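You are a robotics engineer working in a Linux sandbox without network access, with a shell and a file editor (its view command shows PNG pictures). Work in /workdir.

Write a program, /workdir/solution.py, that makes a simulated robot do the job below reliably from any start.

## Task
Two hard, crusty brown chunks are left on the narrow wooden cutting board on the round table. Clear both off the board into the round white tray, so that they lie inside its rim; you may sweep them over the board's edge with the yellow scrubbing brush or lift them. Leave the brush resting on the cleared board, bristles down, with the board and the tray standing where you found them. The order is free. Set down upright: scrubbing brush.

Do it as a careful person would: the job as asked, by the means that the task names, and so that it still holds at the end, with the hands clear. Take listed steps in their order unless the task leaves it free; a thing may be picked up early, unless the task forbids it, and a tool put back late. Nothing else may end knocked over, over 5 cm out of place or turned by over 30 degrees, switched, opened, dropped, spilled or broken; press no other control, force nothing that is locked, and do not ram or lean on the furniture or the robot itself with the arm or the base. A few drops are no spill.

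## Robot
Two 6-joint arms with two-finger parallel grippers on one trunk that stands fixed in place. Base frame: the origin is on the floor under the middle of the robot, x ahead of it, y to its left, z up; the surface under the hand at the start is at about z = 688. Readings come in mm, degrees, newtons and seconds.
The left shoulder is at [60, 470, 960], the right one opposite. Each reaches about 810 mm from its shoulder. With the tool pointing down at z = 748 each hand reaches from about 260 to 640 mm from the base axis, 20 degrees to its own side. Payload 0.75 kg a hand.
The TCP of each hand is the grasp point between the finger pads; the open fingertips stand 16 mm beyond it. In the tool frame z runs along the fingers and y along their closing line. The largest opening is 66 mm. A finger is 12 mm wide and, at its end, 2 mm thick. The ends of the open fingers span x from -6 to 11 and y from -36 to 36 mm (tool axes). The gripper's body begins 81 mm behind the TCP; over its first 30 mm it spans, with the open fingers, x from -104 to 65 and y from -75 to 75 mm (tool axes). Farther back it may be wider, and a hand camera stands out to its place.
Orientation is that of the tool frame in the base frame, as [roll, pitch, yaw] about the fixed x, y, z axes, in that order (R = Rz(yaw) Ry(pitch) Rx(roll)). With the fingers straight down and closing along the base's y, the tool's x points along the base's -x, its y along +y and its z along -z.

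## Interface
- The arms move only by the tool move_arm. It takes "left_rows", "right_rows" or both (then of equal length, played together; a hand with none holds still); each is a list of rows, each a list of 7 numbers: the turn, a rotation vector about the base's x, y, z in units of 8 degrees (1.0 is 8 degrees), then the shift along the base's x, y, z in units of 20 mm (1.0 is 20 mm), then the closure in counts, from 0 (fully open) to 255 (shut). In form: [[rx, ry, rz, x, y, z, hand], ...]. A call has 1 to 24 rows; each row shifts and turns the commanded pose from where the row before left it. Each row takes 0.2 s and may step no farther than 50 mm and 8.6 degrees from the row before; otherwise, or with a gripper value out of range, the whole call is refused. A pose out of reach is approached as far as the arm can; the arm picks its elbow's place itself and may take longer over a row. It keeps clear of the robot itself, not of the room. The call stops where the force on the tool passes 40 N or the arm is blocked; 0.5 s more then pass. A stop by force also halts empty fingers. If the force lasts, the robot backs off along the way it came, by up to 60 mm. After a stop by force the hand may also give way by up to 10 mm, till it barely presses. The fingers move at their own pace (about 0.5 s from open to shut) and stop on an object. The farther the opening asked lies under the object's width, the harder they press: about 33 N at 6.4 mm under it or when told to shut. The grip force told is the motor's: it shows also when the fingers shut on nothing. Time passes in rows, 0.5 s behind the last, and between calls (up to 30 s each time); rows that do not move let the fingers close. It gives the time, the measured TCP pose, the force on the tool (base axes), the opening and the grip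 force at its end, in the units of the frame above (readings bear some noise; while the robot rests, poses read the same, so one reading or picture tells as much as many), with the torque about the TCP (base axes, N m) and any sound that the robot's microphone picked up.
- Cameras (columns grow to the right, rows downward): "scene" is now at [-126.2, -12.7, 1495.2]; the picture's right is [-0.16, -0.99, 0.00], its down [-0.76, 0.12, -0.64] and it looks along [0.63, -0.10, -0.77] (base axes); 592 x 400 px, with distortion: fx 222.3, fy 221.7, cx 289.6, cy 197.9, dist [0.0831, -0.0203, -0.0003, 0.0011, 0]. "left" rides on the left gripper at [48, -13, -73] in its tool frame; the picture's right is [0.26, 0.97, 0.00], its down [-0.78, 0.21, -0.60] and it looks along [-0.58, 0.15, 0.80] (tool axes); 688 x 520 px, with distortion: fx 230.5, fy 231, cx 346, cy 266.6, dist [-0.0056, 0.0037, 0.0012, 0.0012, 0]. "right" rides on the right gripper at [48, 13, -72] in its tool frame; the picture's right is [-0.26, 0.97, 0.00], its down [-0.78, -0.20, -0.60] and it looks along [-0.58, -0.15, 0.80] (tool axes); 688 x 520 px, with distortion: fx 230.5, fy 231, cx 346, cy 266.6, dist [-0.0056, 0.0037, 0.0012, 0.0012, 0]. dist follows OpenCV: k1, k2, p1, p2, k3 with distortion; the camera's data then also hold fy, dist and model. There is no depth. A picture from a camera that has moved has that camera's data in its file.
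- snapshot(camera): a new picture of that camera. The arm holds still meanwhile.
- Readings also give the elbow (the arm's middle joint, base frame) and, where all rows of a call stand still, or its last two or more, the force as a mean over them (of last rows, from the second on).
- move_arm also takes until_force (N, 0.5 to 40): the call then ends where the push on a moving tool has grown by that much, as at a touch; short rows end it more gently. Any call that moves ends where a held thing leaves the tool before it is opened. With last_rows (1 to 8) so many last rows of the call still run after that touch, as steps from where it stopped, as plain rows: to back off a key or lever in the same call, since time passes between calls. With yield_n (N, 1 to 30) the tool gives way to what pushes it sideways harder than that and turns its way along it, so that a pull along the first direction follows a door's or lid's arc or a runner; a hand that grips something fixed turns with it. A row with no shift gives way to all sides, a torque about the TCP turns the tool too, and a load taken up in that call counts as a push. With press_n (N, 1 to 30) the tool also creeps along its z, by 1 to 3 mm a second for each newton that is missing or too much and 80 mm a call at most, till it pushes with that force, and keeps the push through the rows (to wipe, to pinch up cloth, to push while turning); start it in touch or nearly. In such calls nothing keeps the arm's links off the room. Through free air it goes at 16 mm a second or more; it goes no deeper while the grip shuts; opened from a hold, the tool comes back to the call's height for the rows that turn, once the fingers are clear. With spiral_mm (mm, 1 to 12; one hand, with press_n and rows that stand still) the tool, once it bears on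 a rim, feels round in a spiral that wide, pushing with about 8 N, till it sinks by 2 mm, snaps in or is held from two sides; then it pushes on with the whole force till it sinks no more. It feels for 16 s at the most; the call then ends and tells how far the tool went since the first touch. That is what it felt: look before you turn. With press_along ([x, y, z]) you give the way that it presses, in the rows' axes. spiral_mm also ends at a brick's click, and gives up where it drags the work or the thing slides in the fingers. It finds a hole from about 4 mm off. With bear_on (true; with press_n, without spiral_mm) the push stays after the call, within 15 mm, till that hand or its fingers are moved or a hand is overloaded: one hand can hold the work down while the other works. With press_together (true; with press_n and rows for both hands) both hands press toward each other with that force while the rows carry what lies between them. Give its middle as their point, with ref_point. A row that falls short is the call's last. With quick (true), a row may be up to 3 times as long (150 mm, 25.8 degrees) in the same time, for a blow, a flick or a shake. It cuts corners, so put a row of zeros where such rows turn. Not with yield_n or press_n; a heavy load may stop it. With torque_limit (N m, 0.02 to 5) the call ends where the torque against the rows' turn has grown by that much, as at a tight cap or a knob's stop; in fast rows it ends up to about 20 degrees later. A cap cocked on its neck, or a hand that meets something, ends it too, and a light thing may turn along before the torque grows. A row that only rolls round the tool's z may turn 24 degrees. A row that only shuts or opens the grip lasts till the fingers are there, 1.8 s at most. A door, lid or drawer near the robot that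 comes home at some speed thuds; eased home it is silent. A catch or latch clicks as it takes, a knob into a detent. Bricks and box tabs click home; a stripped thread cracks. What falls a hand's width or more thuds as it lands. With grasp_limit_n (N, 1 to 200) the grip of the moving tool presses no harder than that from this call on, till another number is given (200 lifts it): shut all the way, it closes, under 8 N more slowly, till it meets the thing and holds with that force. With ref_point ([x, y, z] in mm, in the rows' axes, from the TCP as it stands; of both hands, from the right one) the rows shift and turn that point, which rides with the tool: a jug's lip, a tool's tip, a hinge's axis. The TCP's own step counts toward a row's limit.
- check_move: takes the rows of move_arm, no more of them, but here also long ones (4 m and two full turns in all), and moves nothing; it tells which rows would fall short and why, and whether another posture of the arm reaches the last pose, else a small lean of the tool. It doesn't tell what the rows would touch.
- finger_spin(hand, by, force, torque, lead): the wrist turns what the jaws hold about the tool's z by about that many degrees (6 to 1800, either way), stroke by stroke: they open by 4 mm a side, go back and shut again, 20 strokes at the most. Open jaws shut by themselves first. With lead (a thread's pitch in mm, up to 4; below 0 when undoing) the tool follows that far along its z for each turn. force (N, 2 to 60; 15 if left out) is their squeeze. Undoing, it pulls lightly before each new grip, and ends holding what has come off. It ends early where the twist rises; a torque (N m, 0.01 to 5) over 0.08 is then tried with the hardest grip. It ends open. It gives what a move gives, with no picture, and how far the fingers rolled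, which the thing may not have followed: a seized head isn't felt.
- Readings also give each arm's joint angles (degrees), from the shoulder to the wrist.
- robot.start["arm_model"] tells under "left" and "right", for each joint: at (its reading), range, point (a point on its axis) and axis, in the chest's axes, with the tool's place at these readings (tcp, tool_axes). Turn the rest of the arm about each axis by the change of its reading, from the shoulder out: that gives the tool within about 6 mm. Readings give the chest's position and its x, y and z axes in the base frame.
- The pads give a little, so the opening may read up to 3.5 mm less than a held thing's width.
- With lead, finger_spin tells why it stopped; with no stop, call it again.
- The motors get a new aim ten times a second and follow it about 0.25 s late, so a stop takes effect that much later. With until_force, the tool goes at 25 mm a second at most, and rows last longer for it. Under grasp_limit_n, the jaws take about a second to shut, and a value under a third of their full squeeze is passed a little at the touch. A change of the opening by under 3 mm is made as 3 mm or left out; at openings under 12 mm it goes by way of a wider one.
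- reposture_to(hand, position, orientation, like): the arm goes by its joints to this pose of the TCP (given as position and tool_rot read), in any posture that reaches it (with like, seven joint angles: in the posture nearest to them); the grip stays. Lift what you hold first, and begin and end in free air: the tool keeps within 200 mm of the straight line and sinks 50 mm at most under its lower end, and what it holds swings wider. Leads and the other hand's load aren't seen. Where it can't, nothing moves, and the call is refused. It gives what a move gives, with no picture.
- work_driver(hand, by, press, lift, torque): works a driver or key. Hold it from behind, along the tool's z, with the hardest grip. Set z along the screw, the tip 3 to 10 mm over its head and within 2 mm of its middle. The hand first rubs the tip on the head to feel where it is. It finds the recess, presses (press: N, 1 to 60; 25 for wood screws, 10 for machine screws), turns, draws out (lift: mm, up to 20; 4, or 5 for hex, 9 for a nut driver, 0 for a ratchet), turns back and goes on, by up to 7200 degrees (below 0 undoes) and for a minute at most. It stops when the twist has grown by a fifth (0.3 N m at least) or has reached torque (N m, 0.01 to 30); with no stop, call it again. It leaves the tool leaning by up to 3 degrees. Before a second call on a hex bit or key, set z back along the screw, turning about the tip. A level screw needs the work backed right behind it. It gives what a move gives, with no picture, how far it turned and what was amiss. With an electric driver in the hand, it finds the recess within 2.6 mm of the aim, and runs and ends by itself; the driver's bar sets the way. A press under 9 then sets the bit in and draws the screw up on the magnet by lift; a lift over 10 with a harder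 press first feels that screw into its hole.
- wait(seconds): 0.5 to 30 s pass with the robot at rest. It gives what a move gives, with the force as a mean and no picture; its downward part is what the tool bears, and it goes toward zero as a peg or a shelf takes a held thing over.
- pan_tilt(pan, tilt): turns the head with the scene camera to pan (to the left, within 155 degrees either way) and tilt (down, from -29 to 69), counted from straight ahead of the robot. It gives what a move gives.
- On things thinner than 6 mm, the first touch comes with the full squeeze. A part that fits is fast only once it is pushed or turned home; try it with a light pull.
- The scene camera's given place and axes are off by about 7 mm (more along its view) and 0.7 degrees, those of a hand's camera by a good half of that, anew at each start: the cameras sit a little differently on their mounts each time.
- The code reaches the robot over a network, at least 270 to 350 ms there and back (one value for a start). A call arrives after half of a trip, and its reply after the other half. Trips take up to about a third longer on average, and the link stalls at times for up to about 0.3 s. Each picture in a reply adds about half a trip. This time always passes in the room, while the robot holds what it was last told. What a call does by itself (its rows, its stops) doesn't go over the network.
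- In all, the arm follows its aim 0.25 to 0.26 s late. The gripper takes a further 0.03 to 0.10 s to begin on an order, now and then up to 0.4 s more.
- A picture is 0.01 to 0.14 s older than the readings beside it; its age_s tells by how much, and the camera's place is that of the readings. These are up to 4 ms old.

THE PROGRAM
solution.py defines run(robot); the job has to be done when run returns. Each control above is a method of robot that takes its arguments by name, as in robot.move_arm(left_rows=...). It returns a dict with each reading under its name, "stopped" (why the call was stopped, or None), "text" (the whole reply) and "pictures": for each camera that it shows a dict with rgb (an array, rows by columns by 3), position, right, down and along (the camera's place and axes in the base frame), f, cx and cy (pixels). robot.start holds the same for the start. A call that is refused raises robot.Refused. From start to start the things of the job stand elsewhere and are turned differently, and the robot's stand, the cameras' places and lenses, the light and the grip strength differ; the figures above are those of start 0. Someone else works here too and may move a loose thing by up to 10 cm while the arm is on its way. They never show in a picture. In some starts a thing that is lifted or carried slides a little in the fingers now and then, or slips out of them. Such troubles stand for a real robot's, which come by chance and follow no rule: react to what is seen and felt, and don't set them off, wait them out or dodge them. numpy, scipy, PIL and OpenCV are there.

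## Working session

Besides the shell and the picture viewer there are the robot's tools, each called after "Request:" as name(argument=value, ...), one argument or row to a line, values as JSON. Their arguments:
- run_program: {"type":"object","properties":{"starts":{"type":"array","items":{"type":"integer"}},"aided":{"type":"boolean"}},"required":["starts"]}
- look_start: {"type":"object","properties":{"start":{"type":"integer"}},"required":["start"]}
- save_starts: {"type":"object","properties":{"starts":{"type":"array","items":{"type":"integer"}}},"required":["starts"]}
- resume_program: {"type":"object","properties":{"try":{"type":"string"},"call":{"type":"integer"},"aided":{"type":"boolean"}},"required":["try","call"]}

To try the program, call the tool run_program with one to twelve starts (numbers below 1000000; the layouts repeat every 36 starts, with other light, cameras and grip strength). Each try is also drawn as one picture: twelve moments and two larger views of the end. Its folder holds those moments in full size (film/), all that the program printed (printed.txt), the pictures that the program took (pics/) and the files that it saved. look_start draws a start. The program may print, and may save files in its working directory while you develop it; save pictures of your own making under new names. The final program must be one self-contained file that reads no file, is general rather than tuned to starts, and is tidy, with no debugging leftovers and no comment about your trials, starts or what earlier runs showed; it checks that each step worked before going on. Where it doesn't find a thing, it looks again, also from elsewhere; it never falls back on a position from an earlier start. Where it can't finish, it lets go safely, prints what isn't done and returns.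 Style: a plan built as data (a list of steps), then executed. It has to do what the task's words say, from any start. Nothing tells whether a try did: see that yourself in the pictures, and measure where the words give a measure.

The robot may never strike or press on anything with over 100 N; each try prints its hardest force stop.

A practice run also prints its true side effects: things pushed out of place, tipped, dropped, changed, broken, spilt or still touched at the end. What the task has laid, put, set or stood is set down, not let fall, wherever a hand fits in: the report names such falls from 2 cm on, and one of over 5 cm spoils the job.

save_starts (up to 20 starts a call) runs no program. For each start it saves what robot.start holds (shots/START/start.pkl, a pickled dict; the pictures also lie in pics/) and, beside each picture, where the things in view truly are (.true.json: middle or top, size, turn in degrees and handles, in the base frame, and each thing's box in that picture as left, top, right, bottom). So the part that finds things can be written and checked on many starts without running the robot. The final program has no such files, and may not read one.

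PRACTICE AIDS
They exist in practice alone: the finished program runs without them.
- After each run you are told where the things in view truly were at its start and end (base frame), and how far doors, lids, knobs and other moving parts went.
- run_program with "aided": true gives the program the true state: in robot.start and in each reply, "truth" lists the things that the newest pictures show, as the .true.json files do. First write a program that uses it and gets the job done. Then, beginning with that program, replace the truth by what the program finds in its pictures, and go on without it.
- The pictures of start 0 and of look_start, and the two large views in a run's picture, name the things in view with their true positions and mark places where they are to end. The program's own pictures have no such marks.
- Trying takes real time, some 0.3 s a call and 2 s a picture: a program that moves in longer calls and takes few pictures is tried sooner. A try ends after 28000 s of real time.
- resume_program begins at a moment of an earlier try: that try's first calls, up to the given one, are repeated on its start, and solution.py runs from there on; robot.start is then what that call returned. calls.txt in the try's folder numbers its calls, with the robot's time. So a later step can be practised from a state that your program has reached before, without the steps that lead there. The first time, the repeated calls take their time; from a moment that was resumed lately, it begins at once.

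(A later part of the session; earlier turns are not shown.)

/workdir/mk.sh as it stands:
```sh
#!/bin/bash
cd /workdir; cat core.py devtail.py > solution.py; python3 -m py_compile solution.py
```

```bash
cd /workdir && sed -n 600,865p core.py
```

```text
    def sink(self, goal, touch_height):
        """Go down to the goal in steps too small to press hard, and tell whether something bore the hand before that.

        Above the height at which a touch is expected it takes a firmer push to tell.
        """
        for _ in range(60):
            height, lag = self.pose.p[2], self.lag
            step = min(SINK_STEP, height - goal.p[2])
            if step < 2:
                return False
            self.move(goal.at_height(height - step), SLOW_PACE)
            if self.lag > max(lag + step / 2, BEARING_LAG if self.pose.p[2] < touch_height + 6 else BLOCKED_LAG):
                break
        return True

    def hold_still(self, **options):
        self.play([[0, 0, 0, 0, 0, 0, self.closure]] * 3, **options)

    def shut(self, force):
        """Meet the thing softly, and only then squeeze it with this force."""
        self.closure = SHUT
        self.hold_still(grasp_limit_n=TOUCH_FORCE)
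        self.hold_still(grasp_limit_n=force)

    def open(self):
        self.closure = OPEN
        self.hold_still()

    def holds(self, width):
        """Whether the fingers squeeze something this wide. Their force dips while it slides: then it is read anew."""
        if self.gap > width - 7 and not self.squeezes:
            self.hold_still()
        return self.squeezes and width - 7 < self.gap < width + 6


# ---- What stands where


class Table:
    """The cloth as a map, and the things on it."""

    def __init__(self, robot, hand):
        self.robot, self.hand = robot, hand
        self.given_mount = hand.read.inverse() @ View(robot.start["pictures"][hand.side]).pose
        self.mount = self.fingers = self.white = None
        self.scene = self.middle = None
        self.maps = []
        self.tray = self.board = self.brush = None
        self.chunks = []

    def picture(self, camera):
        return View(self.robot.snapshot(camera=camera)["pictures"][camera])

    def find_roughly(self):
        """Find the tray with the head's camera, turning the head where that is needed."""
        for head in (None, (0, 55), (-25, 50), (25, 50), (0, 40)):
            if head:
                self.robot.pan_tilt(pan=head[0], tilt=head[1])
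            self.scene = self.picture("scene")
            place = spot_tray(self.scene)
            if place is not None:
                self.middle = place + ROUGH_HEIGHT * UP
                self.scene.classify(tray_colour([self.scene], place))
                return
        raise Trouble("the table with the tray is not in sight")

    def find_mount(self, views):
        """Place the camera on the hand by the fingertips, which stay dark in all the views."""
        view = copy.copy(views[0])
        view.pose = self.given_mount
        light = np.max([each.smooth.max(axis=2) for each in views], axis=0)
        dark = np.median(light[view.silhouette(finger_shape(75)) > 0])
        view.cues = {"finger": ramp(light, 1.9 * dark + 12, 1.2 * dark + 4)}
        tool, support, _ = fit_shape([view], "finger", finger_shape(30), Pose(np.zeros(3), np.eye(3)),
                                     (0.4, 0.4, 0.4, 9, 9, 9), (35, 25, 14, 8, 4, 4))
        if support < 0.5:
            raise Trouble("the fingertips do not show clearly")
        self.mount = view.pose = tool.inverse() @ self.given_mount
        self.fingers = cv2.dilate(view.silhouette(finger_shape(75)), np.ones((7, 7))) > 0

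    def make_map(self, views):
        """Fit the hand's views and the head's to one another on the cloth."""
        self.find_mount(views)
        for view in views:
            view.pose = view.pose @ self.given_mount.inverse() @ self.mount
            view.hidden = self.fingers
        self.white = tray_colour(views, self.middle)
        for view in views:
            view.classify(self.white)
        read = views[-1].pose @ self.mount.inverse()
        doubts = {self.scene: (0.7, 7), **{view: (3, 6) for view in views}}
        pairs = [(second, first) for first, second in itertools.combinations(doubts, 2)]
        height, agreeing = align_views(doubts, pairs, self.middle, 30, MAP_PASSES)
        if agreeing < 150:
            raise Trouble("the pictures do not agree on the tablecloth")
        self.middle[2] = height
        self.set_scale(views)
        self.maps = views
        self.hand.error = read.step_to(views[-1].pose @ self.mount.inverse())

    def set_scale(self, views):
        """Stretch the map about the cameras till the tray appears in its true size."""
        tray = self.find_tray(views)
        if not tray:
            raise Trouble("the tray does not show clearly")
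        *_, scale = fit_shape(views, "tray", tray.parts, tray.pose, SHIFTING, (12, 6, 4), size_doubt=0.03)
        centre = np.mean([view.pose.p for view in views], axis=0)
        for view in (*views, self.scene):
            view.pose = Pose(centre + (view.pose.p - centre) / scale, view.pose.R)
        self.middle = centre + (tray.pose.p - centre) / scale

    def look(self):
        """A picture of the hand's camera, placed on the map; this also corrects the hand's pose."""
        view = self.picture(self.hand.side)
        read = view.pose @ self.given_mount.inverse()
        view.pose = guess = read.changed(self.hand.error) @ self.mount
        view.hidden = self.fingers
        view.classify(self.white)
        _, agreeing = align_views({view: (2, 4)}, [(view, each) for each in self.maps], self.middle, 0, LOOK_PASSES)
        if agreeing < 40:
            view.pose = guess
        self.hand.error = read.step_to(view.pose @ self.mount.inverse())
        return view

    def floor(self, point):
        """The height of what a thing at this point stands on."""
        if self.tray and self.tray.covers(point):
            return self.middle[2] + TRAY_FLOOR
        if self.board and self.board.covers(point):
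            return self.middle[2] + BOARD_SIZE[2]
        return self.middle[2]

    def guesses(self, views, kinds, height, length, width, count):
        grid = level_grid(self.middle + height * UP, 360, 3)
        places = best_places(evidence(views, kinds, grid), grid, length, width, count)
        return [place.shifted(-height * UP) for place in places]

    def find_tray(self, views):
        fits = [Thing("tray", TRAY_SIZE, pose).refitted(views, SHIFTING)
                for pose in self.guesses(views, ["tray"], 45, 2 * TRAY_RADIUS, None, 1)]
        return best_of(fits, 0.4)

    def find_board(self, views):
        fits = [Thing("board", BOARD_SIZE, pose).refitted(views, SLIDING, (24, 14, 8, 4))
                for pose in self.guesses(views, ["board", "chunk", "brush"], 13, *BOARD_SIZE[:2], 2)]
        return best_of(fits, 0.45)

    def find_brush(self, views):
        fits = [Thing("brush", BRUSH_SIZE, self.standing(pose.changed([0, 0, flip, 0, 0, 0]))).refitted(views, SLIDING)
                for pose in self.guesses(views, ["brush"], 50, 150, 45, 2) for flip in (0, 180)]
        return best_of(fits, 0.55)

    def find_chunks(self, views):
        """Chunks that lie flat on a face; tilted ones count only where they fit clearly better."""
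        for view in views if self.tray else []:
            whole = view.silhouette([self.tray.pose.place(self.tray.parts[0])])
            opening = view.silhouette([self.tray.pose.place(circle(TRAY_RADIUS - 9, TRAY_SIZE[2]))])
            view.cues["chunk"][whole > opening] = np.nan
        spots = [self.standing(pose) for pose in self.guesses(views, ["chunk"], 40, *CHUNK_SIZES[0][:2], 4)]
        fits = [Thing("chunk", size, spot).refitted(views, SLIDING, size_doubt=0.02)
                for spot in spots for size in CHUNK_SIZES]
        if len(distinct(fits, 0.88)) < CHUNK_COUNT:
            lying = Thing("chunk", CHUNK_SIZES[0], None)
            leaning = [replace(lying, pose=lying.tipped(spot, tip * spot.R[:, 1]))
                       for spot in spots for tip in (-45, 45)]
            tilted = [guess.refitted(views, TUMBLING, (14, 10, 8, 6, 4, 4)) for guess in fits + leaning]
            tilted += [fit.refitted(views, TUMBLING, (8, 6, 4, 4)) for fit in distinct(tilted, 0.5)]
            fits += [replace(fit.righted(), support=fit.support - 0.12) for fit in tilted]
        return distinct(fits, 0.6)[:CHUNK_COUNT]

    def standing(self, pose):
        return Pose(level(pose.p) + self.floor(pose.p) * UP, turn(pose.yaw * UP))

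    def find_all(self, views):
        """Find everything anew in these views, and name what was not found."""
        self.tray, self.board = self.find_tray(views), self.find_board(views)
        self.brush, self.chunks = self.find_brush(views), self.find_chunks(views)
        found = {"the tray": self.tray, "the board": self.board, "the brush": self.brush,
                 "a chunk": len(self.chunks) == CHUNK_COUNT}
        return [name for name in found if not found[name]]

    def others(self, thing):
        return [other for other in (self.tray, self.board, self.brush, *self.chunks) if other is not thing]

    def room(self, points, thing):
        """How far the points keep from the cloth and from everything but this thing."""
        return min(points[:, 2].min() - self.middle[2], *(other.distance(points) for other in self.others(thing)))

    def in_tray(self, chunk):
        return (all(self.tray.covers(corner, 6) for corner in chunk.corners())
                and chunk.pose.p[2] < self.middle[2] + TRAY_FLOOR + 12)

    def on_board(self, brush):
        return brush.pose.tilt < 8 and all(self.board.covers(corner, 2) for corner in brush.corners())

    def misplaced(self, kind):
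        if kind == "chunk":
            return [chunk for chunk in self.chunks if not self.in_tray(chunk)]
        return [] if self.on_board(self.brush) else [self.brush]


def distinct(fits, least_support):
    """The fits that the pictures bear out, the best first and only one for each place."""
    things = []
    for fit in sorted(fits, key=lambda fit: -fit.support):
        if fit.support > least_support and all(np.linalg.norm(fit.middle - other.middle) > 33 for other in things):
            things.append(fit)
    return things


def best_of(fits, least_support):
    return next(iter(distinct(fits, least_support)), None)


# ---- The job


@dataclass
class Transfer:
    """The move of a thing to a goal. The grip is the pose of the tool in the thing's frame."""
    thing: Thing
    grip: Pose
    goal: Pose

    @property
    def grasp(self):
        return self.thing.pose @ self.grip

    @property
    def release(self):
        return self.goal @ self.grip

    @property
    def width(self):
        return HANDLE_WIDTH if self.thing.kind == "brush" else self.thing.size[1]


def hover(tool):
    """A pose above and a little behind this one."""
    return tool.shifted(70 * UP - 35 * tool.R[:, 2])


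def heading(tool):
    return bearing(tool.R[:, 1]) - 90


def strain(*limits):
    """A cost from (value, easy value, limit) triples: each adds from 0 to 1, and a limit that is reached forbids."""
    shares = [max(0, (value - easy) / (limit - easy)) for value, easy, limit in limits]
    return sum(shares) if max(shares) < 1 else np.inf


def cheapest(options):
    """The (cost, option) pairs that are allowed, by rising cost."""
    return sorted((option for option in options if option[0] < np.inf), key=lambda option: option[0])


def grips(thing):
    """Ways to hold a thing, each with its cost. A chunk that leans on something is taken from above all the same."""
    if thing.kind == "brush":
        frame, best_lean, span = Pose(np.array(BRUSH_GRIP, float), np.eye(3)), 14, 100
        options = itertools.product(range(2, 57, 6), (0, 8, -8, 15, -15, 22, -22, 29, -29), (0, -18, -36))
    else:
        upright = turn([0, np.degrees(np.arctan2(thing.pose.R[2, 0], thing.pose.R[2, 2])), 0])
        half = thing.size[2] / 2
```

```bash
cd /workdir && ./mk.sh && tail -5 solution.py
```

```text
    r = _Robot(robot)
    try:
        _run(r)
    finally:
        pickle.dump(r.calls, open("calls.pkl", "wb"))
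```

Request:
run_program(
  starts=[31,32,33,34,35,117,144,145,146,147,148,149],
)

```text
start 31: the program ran to its end; ended at 219 s after 133 calls; force stops 0; side effects: none; picture: runs/023_start31/film.png
truly, at the start (base frame, mm): panela block middle [375.0, -106.0, 730.0], turned -135.0 degrees; coffee tray top [460.0, 84.0, 705.0], turned -135.0 degrees; panela block middle [290.0, -21.0, 730.0], turned -135.0 degrees; scrubbing brush middle [582.0, -97.0, 741.0], turned -135.0 degrees; fruit board middle [332.0, -64.0, 706.0], turned -45.0 degrees; fabric flower bouquet middle [621.0, 147.0, 941.0], turned -134.0 degrees; round tray middle [460.0, 84.0, 726.0], turned -135.0 degrees
truly, at the end (base frame, mm): panela block middle [468.0, 31.0, 723.0], turned -126.0 degrees; coffee tray top [460.0, 84.0, 705.0], turned -135.0 degrees; panela block middle [404.0, 79.0, 723.0], turned -126.0 degrees; scrubbing brush middle [333.0, -67.0, 754.0], turned 136.0 degrees; fruit board middle [332.0, -63.0, 706.0], turned -45.0 degrees; round tray middle [460.0, 84.0, 726.0], turned -135.0 degrees; fabric flower bouquet middle [621.0, 147.0, 941.0], turned -134.0 degrees; wicker basket middle [820.0, -410.0, 931.0], turned -135.0 degrees; glass vase middle [677.0, 167.0, 800.0], turned -135.0 degrees
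Done: both chunks lie in the tray and the brush stands on the board.

start 32: the program ran to its end; ended at 227 s after 137 calls; force stops 0; side effects: none; picture: runs/023_start32/film.png
truly, at the start (base frame, mm): panela block middle [410.0, -141.0, 730.0], turned -135.0 degrees; coffee tray top [495.0, 48.0, 705.0], turned -135.0 degrees; panela block middle [325.0, -56.0, 730.0], turned -135.0 degrees; scrubbing brush middle [618.0, -132.0, 741.0], turned -135.0 degrees; fruit board middle [368.0, -99.0, 706.0], turned -45.0 degrees; fabric flower bouquet middle [656.0, 112.0, 941.0], turned -134.0 degrees; round tray middle [495.0, 48.0, 726.0], turned -135.0 degrees; glass vase middle [713.0, 132.0, 800.0], turned -135.0 degrees
truly, at the end (base frame, mm): panela block middle [501.0, -7.0, 723.0], turned -131.0 degrees; coffee tray top [495.0, 49.0, 705.0], turned -135.0 degrees; panela block middle [440.0, 45.0, 723.0], turned -131.0 degrees; scrubbing brush middle [368.0, -101.0, 754.0], turned 136.0 degrees; fruit board middle [368.0, -99.0, 706.0], turned -45.0 degrees; round tray middle [495.0, 49.0, 726.0], turned -135.0 degrees; fabric flower bouquet middle [656.0, 112.0, 941.0], turned -134.0 degrees; glass vase middle [713.0, 132.0, 800.0], turned -135.0 degrees; wicker basket middle [856.0, -445.0, 931.0], turned -135.0 degrees
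Done: both chunks lie in the tray and the brush stands on the board.

start 33: the program ran to its end; ended at 218 s after 137 calls; force stops 0; side effects: none; picture: runs/023_start33/film.png
truly, at the start (base frame, mm): panela block middle [375.0, -106.0, 730.0], turned -135.0 degrees; coffee tray top [460.0, 84.0, 705.0], turned -135.0 degrees; panela block middle [290.0, -21.0, 730.0], turned -135.0 degrees; scrubbing brush middle [582.0, -97.0, 741.0], turned -135.0 degrees; fruit board middle [332.0, -64.0, 706.0], turned -45.0 degrees; fabric flower bouquet middle [621.0, 147.0, 941.0], turned -134.0 degrees; round tray middle [460.0, 84.0, 726.0], turned -135.0 degrees; glass vase middle [677.0, 167.0, 800.0], turned -135.0 degrees
truly, at the end (base frame, mm): panela block middle [478.0, 37.0, 723.0], turned -127.0 degrees; coffee tray top [460.0, 84.0, 705.0], turned -135.0 degrees; panela block middle [412.0, 84.0, 723.0], turned -127.0 degrees; scrubbing brush middle [327.0, -66.0, 754.0], turned 135.0 degrees; fruit board middle [333.0, -63.0, 706.0], turned -45.0 degrees; round tray middle [460.0, 84.0, 726.0], turned -135.0 degrees; fabric flower bouquet middle [621.0, 147.0, 941.0], turned -134.0 degrees; wicker basket middle [820.0, -410.0, 931.0], turned -135.0 degrees; glass vase middle [677.0, 167.0, 800.0], turned -135.0 degrees
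Done: both chunks lie in the tray and the brush stands on the board.

start 34: the program ran to its end; ended at 248 s after 154 calls; force stops 0; side effects: none; picture: runs/023_start34/film.png
truly, at the start (base frame, mm): panela block middle [410.0, -141.0, 730.0], turned -135.0 degrees; coffee tray top [495.0, 48.0, 705.0], turned -135.0 degrees; panela block middle [325.0, -56.0, 730.0], turned -135.0 degrees; scrubbing brush middle [618.0, -132.0, 741.0], turned -135.0 degrees; fruit board middle [368.0, -99.0, 706.0], turned -45.0 degrees; fabric flower bouquet middle [656.0, 112.0, 941.0], turned -134.0 degrees; round tray middle [495.0, 48.0, 726.0], turned -135.0 degrees
truly, at the end (base frame, mm): panela block middle [502.0, -6.0, 723.0], turned -129.0 degrees; coffee tray top [495.0, 48.0, 705.0], turned -135.0 degrees; panela block middle [440.0, 46.0, 723.0], turned -130.0 degrees; scrubbing brush middle [369.0, -98.0, 754.0], turned 135.0 degrees; fruit board middle [368.0, -99.0, 706.0], turned -45.0 degrees; round tray middle [495.0, 48.0, 726.0], turned -135.0 degrees; fabric flower bouquet middle [656.0, 112.0, 941.0], turned -134.0 degrees; wicker basket middle [856.0, -445.0, 931.0], turned -135.0 degrees; glass vase middle [713.0, 132.0, 800.0], turned -135.0 degrees
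Trouble in approach: the brush is no longer where it was
Done: both chunks lie in the tray and the brush stands on the board.

start 35: the program ran to its end; ended at 217 s after 138 calls; force stops 0; side effects: none; picture: runs/023_start35/film.png
truly, at the start (base frame, mm): panela block middle [375.0, -106.0, 730.0], turned -135.0 degrees; coffee tray top [460.0, 84.0, 705.0], turned -135.0 degrees; panela block middle [290.0, -21.0, 730.0], turned -135.0 degrees; scrubbing brush middle [582.0, -97.0, 741.0], turned -135.0 degrees; fruit board middle [332.0, -64.0, 706.0], turned -45.0 degrees; round tray middle [460.0, 84.0, 726.0], turned -135.0 degrees; fabric flower bouquet middle [621.0, 147.0, 941.0], turned -134.0 degrees; glass vase middle [677.0, 167.0, 800.0], turned -135.0 degrees
truly, at the end (base frame, mm): panela block middle [469.0, 30.0, 723.0], turned -125.0 degrees; coffee tray top [460.0, 84.0, 705.0], turned -135.0 degrees; panela block middle [405.0, 77.0, 723.0], turned -126.0 degrees; scrubbing brush middle [335.0, -65.0, 754.0], turned 135.0 degrees; fruit board middle [333.0, -63.0, 706.0], turned -45.0 degrees; round tray middle [460.0, 84.0, 726.0], turned -135.0 degrees; fabric flower bouquet middle [621.0, 147.0, 941.0], turned -134.0 degrees; wicker basket middle [820.0, -410.0, 931.0], turned -135.0 degrees; glass vase middle [677.0, 167.0, 800.0], turned -135.0 degrees
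Done: both chunks lie in the tray and the brush stands on the board.

start 117: the program ran to its end; ended at 222 s after 152 calls; force stops 0; side effects: none; picture: runs/023_start117/film.png
truly, at the start (base frame, mm): panela block middle [340.0, -141.0, 730.0], turned -135.0 degrees; coffee tray top [425.0, 48.0, 705.0], turned -135.0 degrees; panela block middle [255.0, -56.0, 730.0], turned -135.0 degrees; scrubbing brush middle [521.0, -166.0, 741.0], turned -151.0 degrees; fruit board middle [297.0, -99.0, 706.0], turned -45.0 degrees; fabric flower bouquet middle [585.0, 112.0, 941.0], turned -134.0 degrees; round tray middle [425.0, 48.0, 726.0], turned -135.0 degrees; glass vase middle [642.0, 132.0, 800.0], turned -135.0 degrees
truly, at the end (base frame, mm): panela block middle [437.0, -7.0, 723.0], turned -126.0 degrees; coffee tray top [425.0, 48.0, 705.0], turned -135.0 degrees; panela block middle [372.0, 38.0, 723.0], turned -125.0 degrees; scrubbing brush middle [295.0, -99.0, 754.0], turned 134.0 degrees; fruit board middle [297.0, -98.0, 706.0], turned -45.0 degrees; round tray middle [425.0, 48.0, 726.0], turned -135.0 degrees; fabric flower bouquet middle [585.0, 112.0, 941.0], turned -134.0 degrees; glass vase middle [642.0, 132.0, 800.0], turned -135.0 degrees; wicker basket middle [785.0, -445.0, 931.0], turned -135.0 degrees
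Done: both chunks lie in the tray and the brush stands on the board.

start 144: the program ran to its end; ended at 242 s after 157 calls; force stops 0; side effects: none; picture: runs/023_start144/film.png
truly, at the start (base frame, mm): panela block middle [375.0, -106.0, 730.0], turned -135.0 degrees; coffee tray top [460.0, 84.0, 705.0], turned -135.0 degrees; panela block middle [290.0, -21.0, 730.0], turned -135.0 degrees; scrubbing brush middle [552.0, -138.0, 741.0], turned 27.0 degrees; fruit board middle [332.0, -64.0, 706.0], turned -45.0 degrees; round tray middle [460.0, 84.0, 726.0], turned -135.0 degrees; fabric flower bouquet middle [621.0, 147.0, 941.0], turned -134.0 degrees; glass vase middle [677.0, 167.0, 800.0], turned -135.0 degrees
truly, at the end (base frame, mm): panela block middle [469.0, 30.0, 723.0], turned -124.0 degrees; coffee tray top [460.0, 84.0, 705.0], turned -135.0 degrees; panela block middle [405.0, 75.0, 723.0], turned -126.0 degrees; scrubbing brush middle [337.0, -66.0, 754.0], turned -43.0 degrees; fruit board middle [333.0, -63.0, 706.0], turned -45.0 degrees; round tray middle [460.0, 84.0, 726.0], turned -135.0 degrees; fabric flower bouquet middle [621.0, 147.0, 941.0], turned -134.0 degrees; wicker basket middle [820.0, -410.0, 931.0], turned -135.0 degrees; glass vase middle [677.0, 167.0, 800.0], turned -135.0 degrees
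Trouble in approach: the brush is no longer where it was
Done: both chunks lie in the tray and the brush stands on the board.

start 145: the program ran to its end; ended at 221 s after 138 calls; force stops 0; side effects: none; picture: runs/023_start145/film.png
truly, at the start (base frame, mm): panela block middle [375.0, -106.0, 730.0], turned -135.0 degrees; coffee tray top [460.0, 84.0, 705.0], turned -135.0 degrees; panela block middle [290.0, -21.0, 730.0], turned -135.0 degrees; scrubbing brush middle [553.0, -116.0, 741.0], turned 41.0 degrees; fruit board middle [332.0, -64.0, 706.0], turned -45.0 degrees; fabric flower bouquet middle [621.0, 147.0, 941.0], turned -134.0 degrees; round tray middle [460.0, 84.0, 726.0], turned -135.0 degrees
truly, at the end (base frame, mm): panela block middle [469.0, 30.0, 723.0], turned -124.0 degrees; coffee tray top [460.0, 84.0, 705.0], turned -135.0 degrees; panela block middle [403.0, 78.0, 723.0], turned -125.0 degrees; scrubbing brush middle [339.0, -63.0, 754.0], turned -44.0 degrees; fruit board middle [332.0, -63.0, 706.0], turned -45.0 degrees; round tray middle [460.0, 84.0, 726.0], turned -135.0 degrees; fabric flower bouquet middle [621.0, 147.0, 941.0], turned -134.0 degrees; wicker basket middle [820.0, -410.0, 931.0], turned -135.0 degrees; glass vase middle [677.0, 167.0, 800.0], turned -135.0 degrees
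Done: both chunks lie in the tray and the brush stands on the board.

start 146: the program ran to its end; ended at 208 s after 135 calls; force stops 0; side effects: none; picture: runs/023_start146/film.png
truly, at the start (base frame, mm): panela block middle [375.0, -106.0, 730.0], turned -135.0 degrees; coffee tray top [460.0, 84.0, 705.0], turned -135.0 degrees; panela block middle [290.0, -21.0, 730.0], turned -135.0 degrees; scrubbing brush middle [571.0, -125.0, 742.0], turned -54.0 degrees; fruit board middle [332.0, -64.0, 706.0], turned -45.0 degrees; round tray middle [460.0, 84.0, 726.0], turned -135.0 degrees; fabric flower bouquet middle [621.0, 147.0, 941.0], turned -134.0 degrees; glass vase middle [677.0, 167.0, 800.0], turned -135.0 degrees
truly, at the end (base frame, mm): panela block middle [479.0, 40.0, 723.0], turned -126.0 degrees; coffee tray top [460.0, 84.0, 705.0], turned -135.0 degrees; panela block middle [397.0, 77.0, 723.0], turned -124.0 degrees; scrubbing brush middle [334.0, -73.0, 754.0], turned -45.0 degrees; fruit board middle [332.0, -63.0, 706.0], turned -45.0 degrees; round tray middle [460.0, 84.0, 726.0], turned -135.0 degrees; fabric flower bouquet middle [621.0, 147.0, 941.0], turned -134.0 degrees; wicker basket middle [820.0, -410.0, 931.0], turned -135.0 degrees; glass vase middle [677.0, 167.0, 800.0], turned -135.0 degrees
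Done: both chunks lie in the tray and the brush stands on the board.

start 147: the program ran to its end; ended at 213 s after 133 calls; force stops 0; side effects: none; picture: runs/023_start147/film.png
truly, at the start (base frame, mm): panela block middle [410.0, -141.0, 730.0], turned -135.0 degrees; coffee tray top [495.0, 48.0, 705.0], turned -135.0 degrees; panela block middle [325.0, -56.0, 730.0], turned -135.0 degrees; scrubbing brush middle [592.0, -163.0, 741.0], turned -122.0 degrees; fruit board middle [368.0, -99.0, 706.0], turned -45.0 degrees; round tray middle [495.0, 48.0, 726.0], turned -135.0 degrees; fabric flower bouquet middle [656.0, 112.0, 941.0], turned -134.0 degrees; glass vase middle [713.0, 132.0, 800.0], turned -135.0 degrees
truly, at the end (base frame, mm): panela block middle [501.0, -8.0, 723.0], turned -131.0 degrees; coffee tray top [495.0, 48.0, 705.0], turned -135.0 degrees; panela block middle [449.0, 55.0, 723.0], turned -132.0 degrees; scrubbing brush middle [356.0, -88.0, 754.0], turned 137.0 degrees; fruit board middle [368.0, -98.0, 706.0], turned -45.0 degrees; round tray middle [495.0, 48.0, 726.0], turned -135.0 degrees; fabric flower bouquet middle [656.0, 112.0, 941.0], turned -134.0 degrees; wicker basket middle [856.0, -445.0, 931.0], turned -135.0 degrees; glass vase middle [713.0, 132.0, 800.0], turned -135.0 degrees
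Done: both chunks lie in the tray and the brush stands on the board.

start 148: the program ran to its end; ended at 228 s after 140 calls; force stops 0; side effects: none; picture: runs/023_start148/film.png
truly, at the start (base frame, mm): panela block middle [446.0, -177.0, 730.0], turned -135.0 degrees; coffee tray top [531.0, 13.0, 705.0], turned -135.0 degrees; panela block middle [361.0, -92.0, 730.0], turned -135.0 degrees; scrubbing brush middle [620.0, -192.0, 741.0], turned 42.0 degrees; fruit board middle [403.0, -134.0, 706.0], turned -45.0 degrees; round tray middle [531.0, 13.0, 726.0], turned -135.0 degrees; fabric flower bouquet middle [692.0, 77.0, 941.0], turned -134.0 degrees
truly, at the end (base frame, mm): panela block middle [532.0, -40.0, 723.0], turned -133.0 degrees; coffee tray top [531.0, 13.0, 705.0], turned -135.0 degrees; panela block middle [474.0, 17.0, 723.0], turned -132.0 degrees; scrubbing brush middle [407.0, -137.0, 754.0], turned -44.0 degrees; fruit board middle [403.0, -134.0, 706.0], turned -45.0 degrees; round tray middle [531.0, 13.0, 726.0], turned -135.0 degrees; fabric flower bouquet middle [692.0, 77.0, 941.0], turned -134.0 degrees; glass vase middle [748.0, 97.0, 800.0], turned -135.0 degrees; wicker basket middle [891.0, -481.0, 931.0], turned -135.0 degrees
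Done: both chunks lie in the tray and the brush stands on the board.

start 149: the program ran to its end; ended at 209 s after 131 calls; force stops 0; side effects: none; picture: runs/023_start149/film.png
truly, at the start (base frame, mm): panela block middle [410.0, -141.0, 730.0], turned -135.0 degrees; coffee tray top [495.0, 48.0, 705.0], turned -135.0 degrees; panela block middle [325.0, -56.0, 730.0], turned -135.0 degrees; scrubbing brush middle [586.0, -153.0, 741.0], turned 39.0 degrees; fruit board middle [368.0, -99.0, 706.0], turned -45.0 degrees; fabric flower bouquet middle [656.0, 112.0, 941.0], turned -134.0 degrees; round tray middle [495.0, 48.0, 726.0], turned -135.0 degrees; wicker basket middle [856.0, -445.0, 931.0], turned -135.0 degrees; glass vase middle [713.0, 132.0, 800.0], turned -135.0 degrees
truly, at the end (base frame, mm): panela block middle [502.0, -7.0, 723.0], turned -130.0 degrees; coffee tray top [495.0, 48.0, 705.0], turned -135.0 degrees; panela block middle [438.0, 48.0, 723.0], turned -131.0 degrees; scrubbing brush middle [375.0, -107.0, 754.0], turned -45.0 degrees; fruit board middle [368.0, -99.0, 706.0], turned -45.0 degrees; round tray middle [495.0, 48.0, 726.0], turned -135.0 degrees; fabric flower bouquet middle [656.0, 112.0, 941.0], turned -134.0 degrees; glass vase middle [713.0, 132.0, 800.0], turned -135.0 degrees; wicker basket middle [856.0, -445.0, 931.0], turned -135.0 degrees
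Done: both chunks lie in the tray and the brush stands on the board.
```

View /workdir/runs/023_start147/film.png

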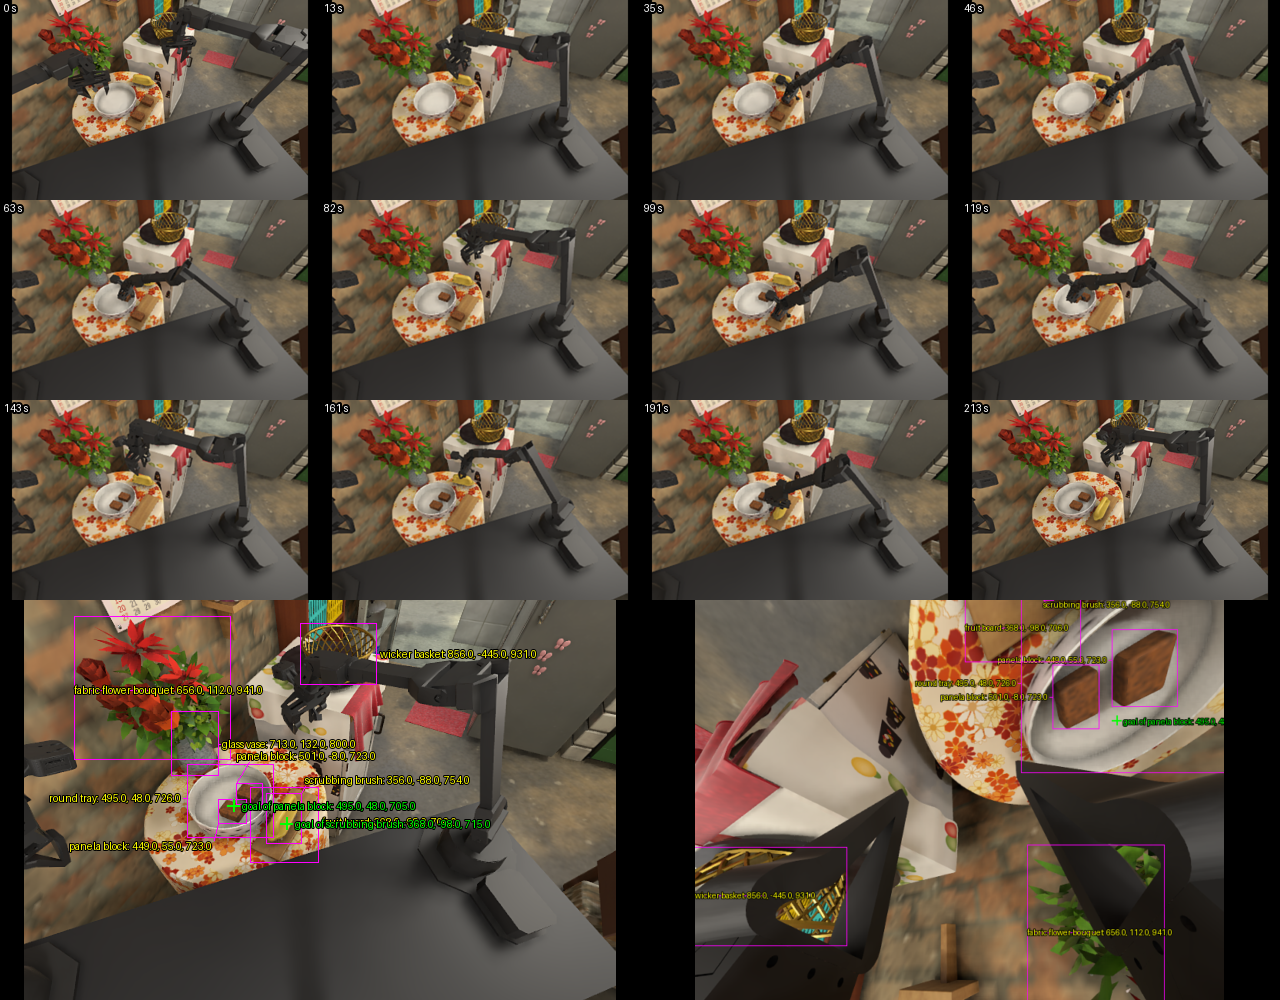

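```bash
cd /workdir && for s in 34 144; do echo "#### $s"; grep -E "^!!|^==|brush\(163" runs/023_start$s/dev.txt | cut -c1-150 | tail -32; done; echo; grep -l -E "thud|heard" runs/023_*/dev.txt
```

```text
#### 34
== survey  
      brush(163, 63, 84) p[ 616.1 -130.   699.4] yaw -133.9 tilt 0 s 0.96
== check_place ('chunk', 1) 
== choose ('chunk',) 
== approach  chunk(70, 50, 35) p[325.1 -56.2 712.4] yaw 45.2 tilt 0 s 0.95
== take  chunk(70, 50, 35) p[325.1 -56.7 712.4] yaw 45.5 tilt 0 s 0.95
== carry  chunk(70, 50, 35) p[325.1 -56.8 712.4] yaw 45.6 tilt 0 s 0.95
== set_down  chunk(70, 50, 35) p[325.1 -56.8 712.4] yaw 45.6 tilt 0 s 0.95
== survey  
      brush(163, 63, 84) p[ 616.  -130.   699.4] yaw -133.9 tilt 0 s 0.97
== check_place ('chunk', 0) 
== choose ('brush',) 
== approach  brush(163, 63, 84) p[ 616.  -130.   699.4] yaw -133.9 tilt 0 s 0.97
   refit brush(163, 63, 84) p[ 617.6 -129.4  699.4] yaw -134.8 tilt 0 s 0.97 [ 0.   0.  -0.9  1.6  0.6  0. ]
   refit brush(163, 63, 84) p[ 665.  -106.1  699.4] yaw -133.9 tilt 0 s 0.38 [ 0.   0.   1.  48.4 24.4  0. ]
!! Trouble in approach: the brush is no longer where it was
== let_go  
== survey  
      brush(163, 63, 84) p[679.  -94.8 699.4] yaw -134.5 tilt 0 s 0.92
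== choose ('brush',) 
== approach  brush(163, 63, 84) p[679.  -94.8 699.4] yaw -134.5 tilt 0 s 0.92
   refit brush(163, 63, 84) p[679.4 -96.1 699.4] yaw -134.4 tilt 0 s 0.97 [ 0.   0.   0.   0.4 -1.3  0. ]
   refit brush(163, 63, 84) p[678.6 -96.7 699.4] yaw -134.3 tilt 0 s 0.96 [ 0.   0.   0.1 -1.2 -1.1  0. ]
   refit brush(163, 63, 84) p[677.2 -97.6 699.4] yaw -134.6 tilt 0 s 0.99 [ 0.   0.  -0.3 -2.6 -2.1  0. ]
== take  brush(163, 63, 84) p[679.5 -95.2 699.4] yaw -134.6 tilt 0 s 0.92
   refit brush(163, 63, 84) p[678.6 -97.3 699.4] yaw -134.4 tilt 0 s 0.79 [ 0.   0.   0.2 -0.9 -2.1  0. ]
== carry  brush(163, 63, 84) p[680.1 -95.8 699.4] yaw -134.4 tilt 0 s 0.92
== set_down  brush(163, 63, 84) p[680.1 -95.8 699.4] yaw -134.4 tilt 0 s 0.92
== survey  
      brush(163, 63, 84) p[368.9 -97.9 712.4] yaw 136.4 tilt 0 s 0.96
== check_place ('brush', 0) 
!! Done: both chunks lie in the tray and the brush stands on the board.
#### 144
== survey  
      brush(163, 63, 84) p[ 548.9 -142.5  697.4] yaw 26.1 tilt 0 s 0.93
== check_place ('chunk', 1) 
== choose ('chunk',) 
== approach  chunk(70, 50, 35) p[290.6 -21.9 710.4] yaw 43.9 tilt 0 s 0.94
== take  chunk(70, 50, 35) p[290.3 -22.4 710.4] yaw 44.1 tilt 0 s 0.94
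== carry  chunk(70, 50, 35) p[290.  -22.1 710.4] yaw 44.8 tilt 0 s 0.94
== set_down  chunk(70, 50, 35) p[290.  -22.1 710.4] yaw 44.8 tilt 0 s 0.94
== survey  
      brush(163, 63, 84) p[ 549.3 -142.5  697.4] yaw 26.2 tilt 0 s 0.93
== check_place ('chunk', 0) 
== choose ('brush',) 
== approach  brush(163, 63, 84) p[ 549.3 -142.5  697.4] yaw 26.2 tilt 0 s 0.93
   refit brush(163, 63, 84) p[ 549.3 -141.2  697.4] yaw 25.4 tilt 0 s 0.80 [ 0.   0.  -0.8  0.   1.3  0. ]
   refit brush(163, 63, 84) p[ 523.2 -138.5  697.4] yaw 24.2 tilt 0 s 0.07 [  0.    0.   -1.2 -25.6   3.    0. ]
!! Trouble in approach: the brush is no longer where it was
== let_go  
== survey  
      brush(163, 63, 84) p[571.2 -64.9 697.4] yaw 26.8 tilt 0 s 0.93
== choose ('brush',) 
== approach  brush(163, 63, 84) p[571.2 -64.9 697.4] yaw 26.8 tilt 0 s 0.93
   refit brush(163, 63, 84) p[570.4 -66.2 697.4] yaw 28.6 tilt 0 s 0.84 [ 0.   0.   1.8 -0.8 -1.3  0. ]
   refit brush(163, 63, 84) p[569.5 -66.9 697.4] yaw 28.3 tilt 0 s 0.85 [ 0.   0.  -0.3 -2.2 -1.3  0. ]
   refit brush(163, 63, 84) p[569.6 -67.  697.4] yaw 28.4 tilt 0 s 0.83 [ 0.   0.   0.1 -2.1 -1.3  0. ]
== take  brush(163, 63, 84) p[571.7 -65.8 697.4] yaw 28.4 tilt 0 s 0.93
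   refit brush(163, 63, 84) p[570.  -66.7 697.4] yaw 26.1 tilt 0 s 0.72 [ 0.   0.  -2.3 -1.7 -0.9  0. ]
== carry  brush(163, 63, 84) p[571.7 -65.8 697.4] yaw 26.1 tilt 0 s 0.93
== set_down  brush(163, 63, 84) p[571.7 -65.8 697.4] yaw 26.1 tilt 0 s 0.93
== survey  
      brush(163, 63, 84) p[335.1 -66.5 710.4] yaw -42.6 tilt 0 s 0.92
== check_place ('brush', 0) 
!! Done: both chunks lie in the tray and the brush stands on the board.
```

```bash
cd /workdir && cp core.py solution.py && python3 -m py_compile solution.py && md5sum core.py solution.py && echo "--- file access / prints / trial words:" && grep -n -i -E "\bopen\(|pickle|truth|imwrite|imread|np\.load|print\(|trial|start [0-9]|debug|TODO" solution.py; echo "--- longest line:"; awk '{ if (length($0) > m) m = length($0) } END { print m }' solution.py; python3 -m pyflakes solution.py 2>&1 | head; ls runs | sed 's/.*_start//' | sort -n | uniq | tr '\n' ' '
```

```text
6ba532d3e80fecd6cea9e46b9bb4ce67  core.py
6ba532d3e80fecd6cea9e46b9bb4ce67  solution.py
--- file access / prints / trial words:
625:    def open(self):
1101:        hand.open()
1127:            hand.open()
1130:        hand.open()
1153:        print(f"Trouble in {name}: {trouble}")
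1162:            print("Done: both chunks lie in the tray and the brush stands on the board.")
1165:    print("Not done:", "; ".join(job.undone) or "the result could not be checked")
--- longest line:
120
python3.13: No module named pyflakes
0 1 2 3 4 5 6 7 8 10 11 12 13 14 15 17 18 19 20 21 22 23 24 25 26 27 28 29 30 31 32 33 34 35 117 144 145 146 147 148 149 
```

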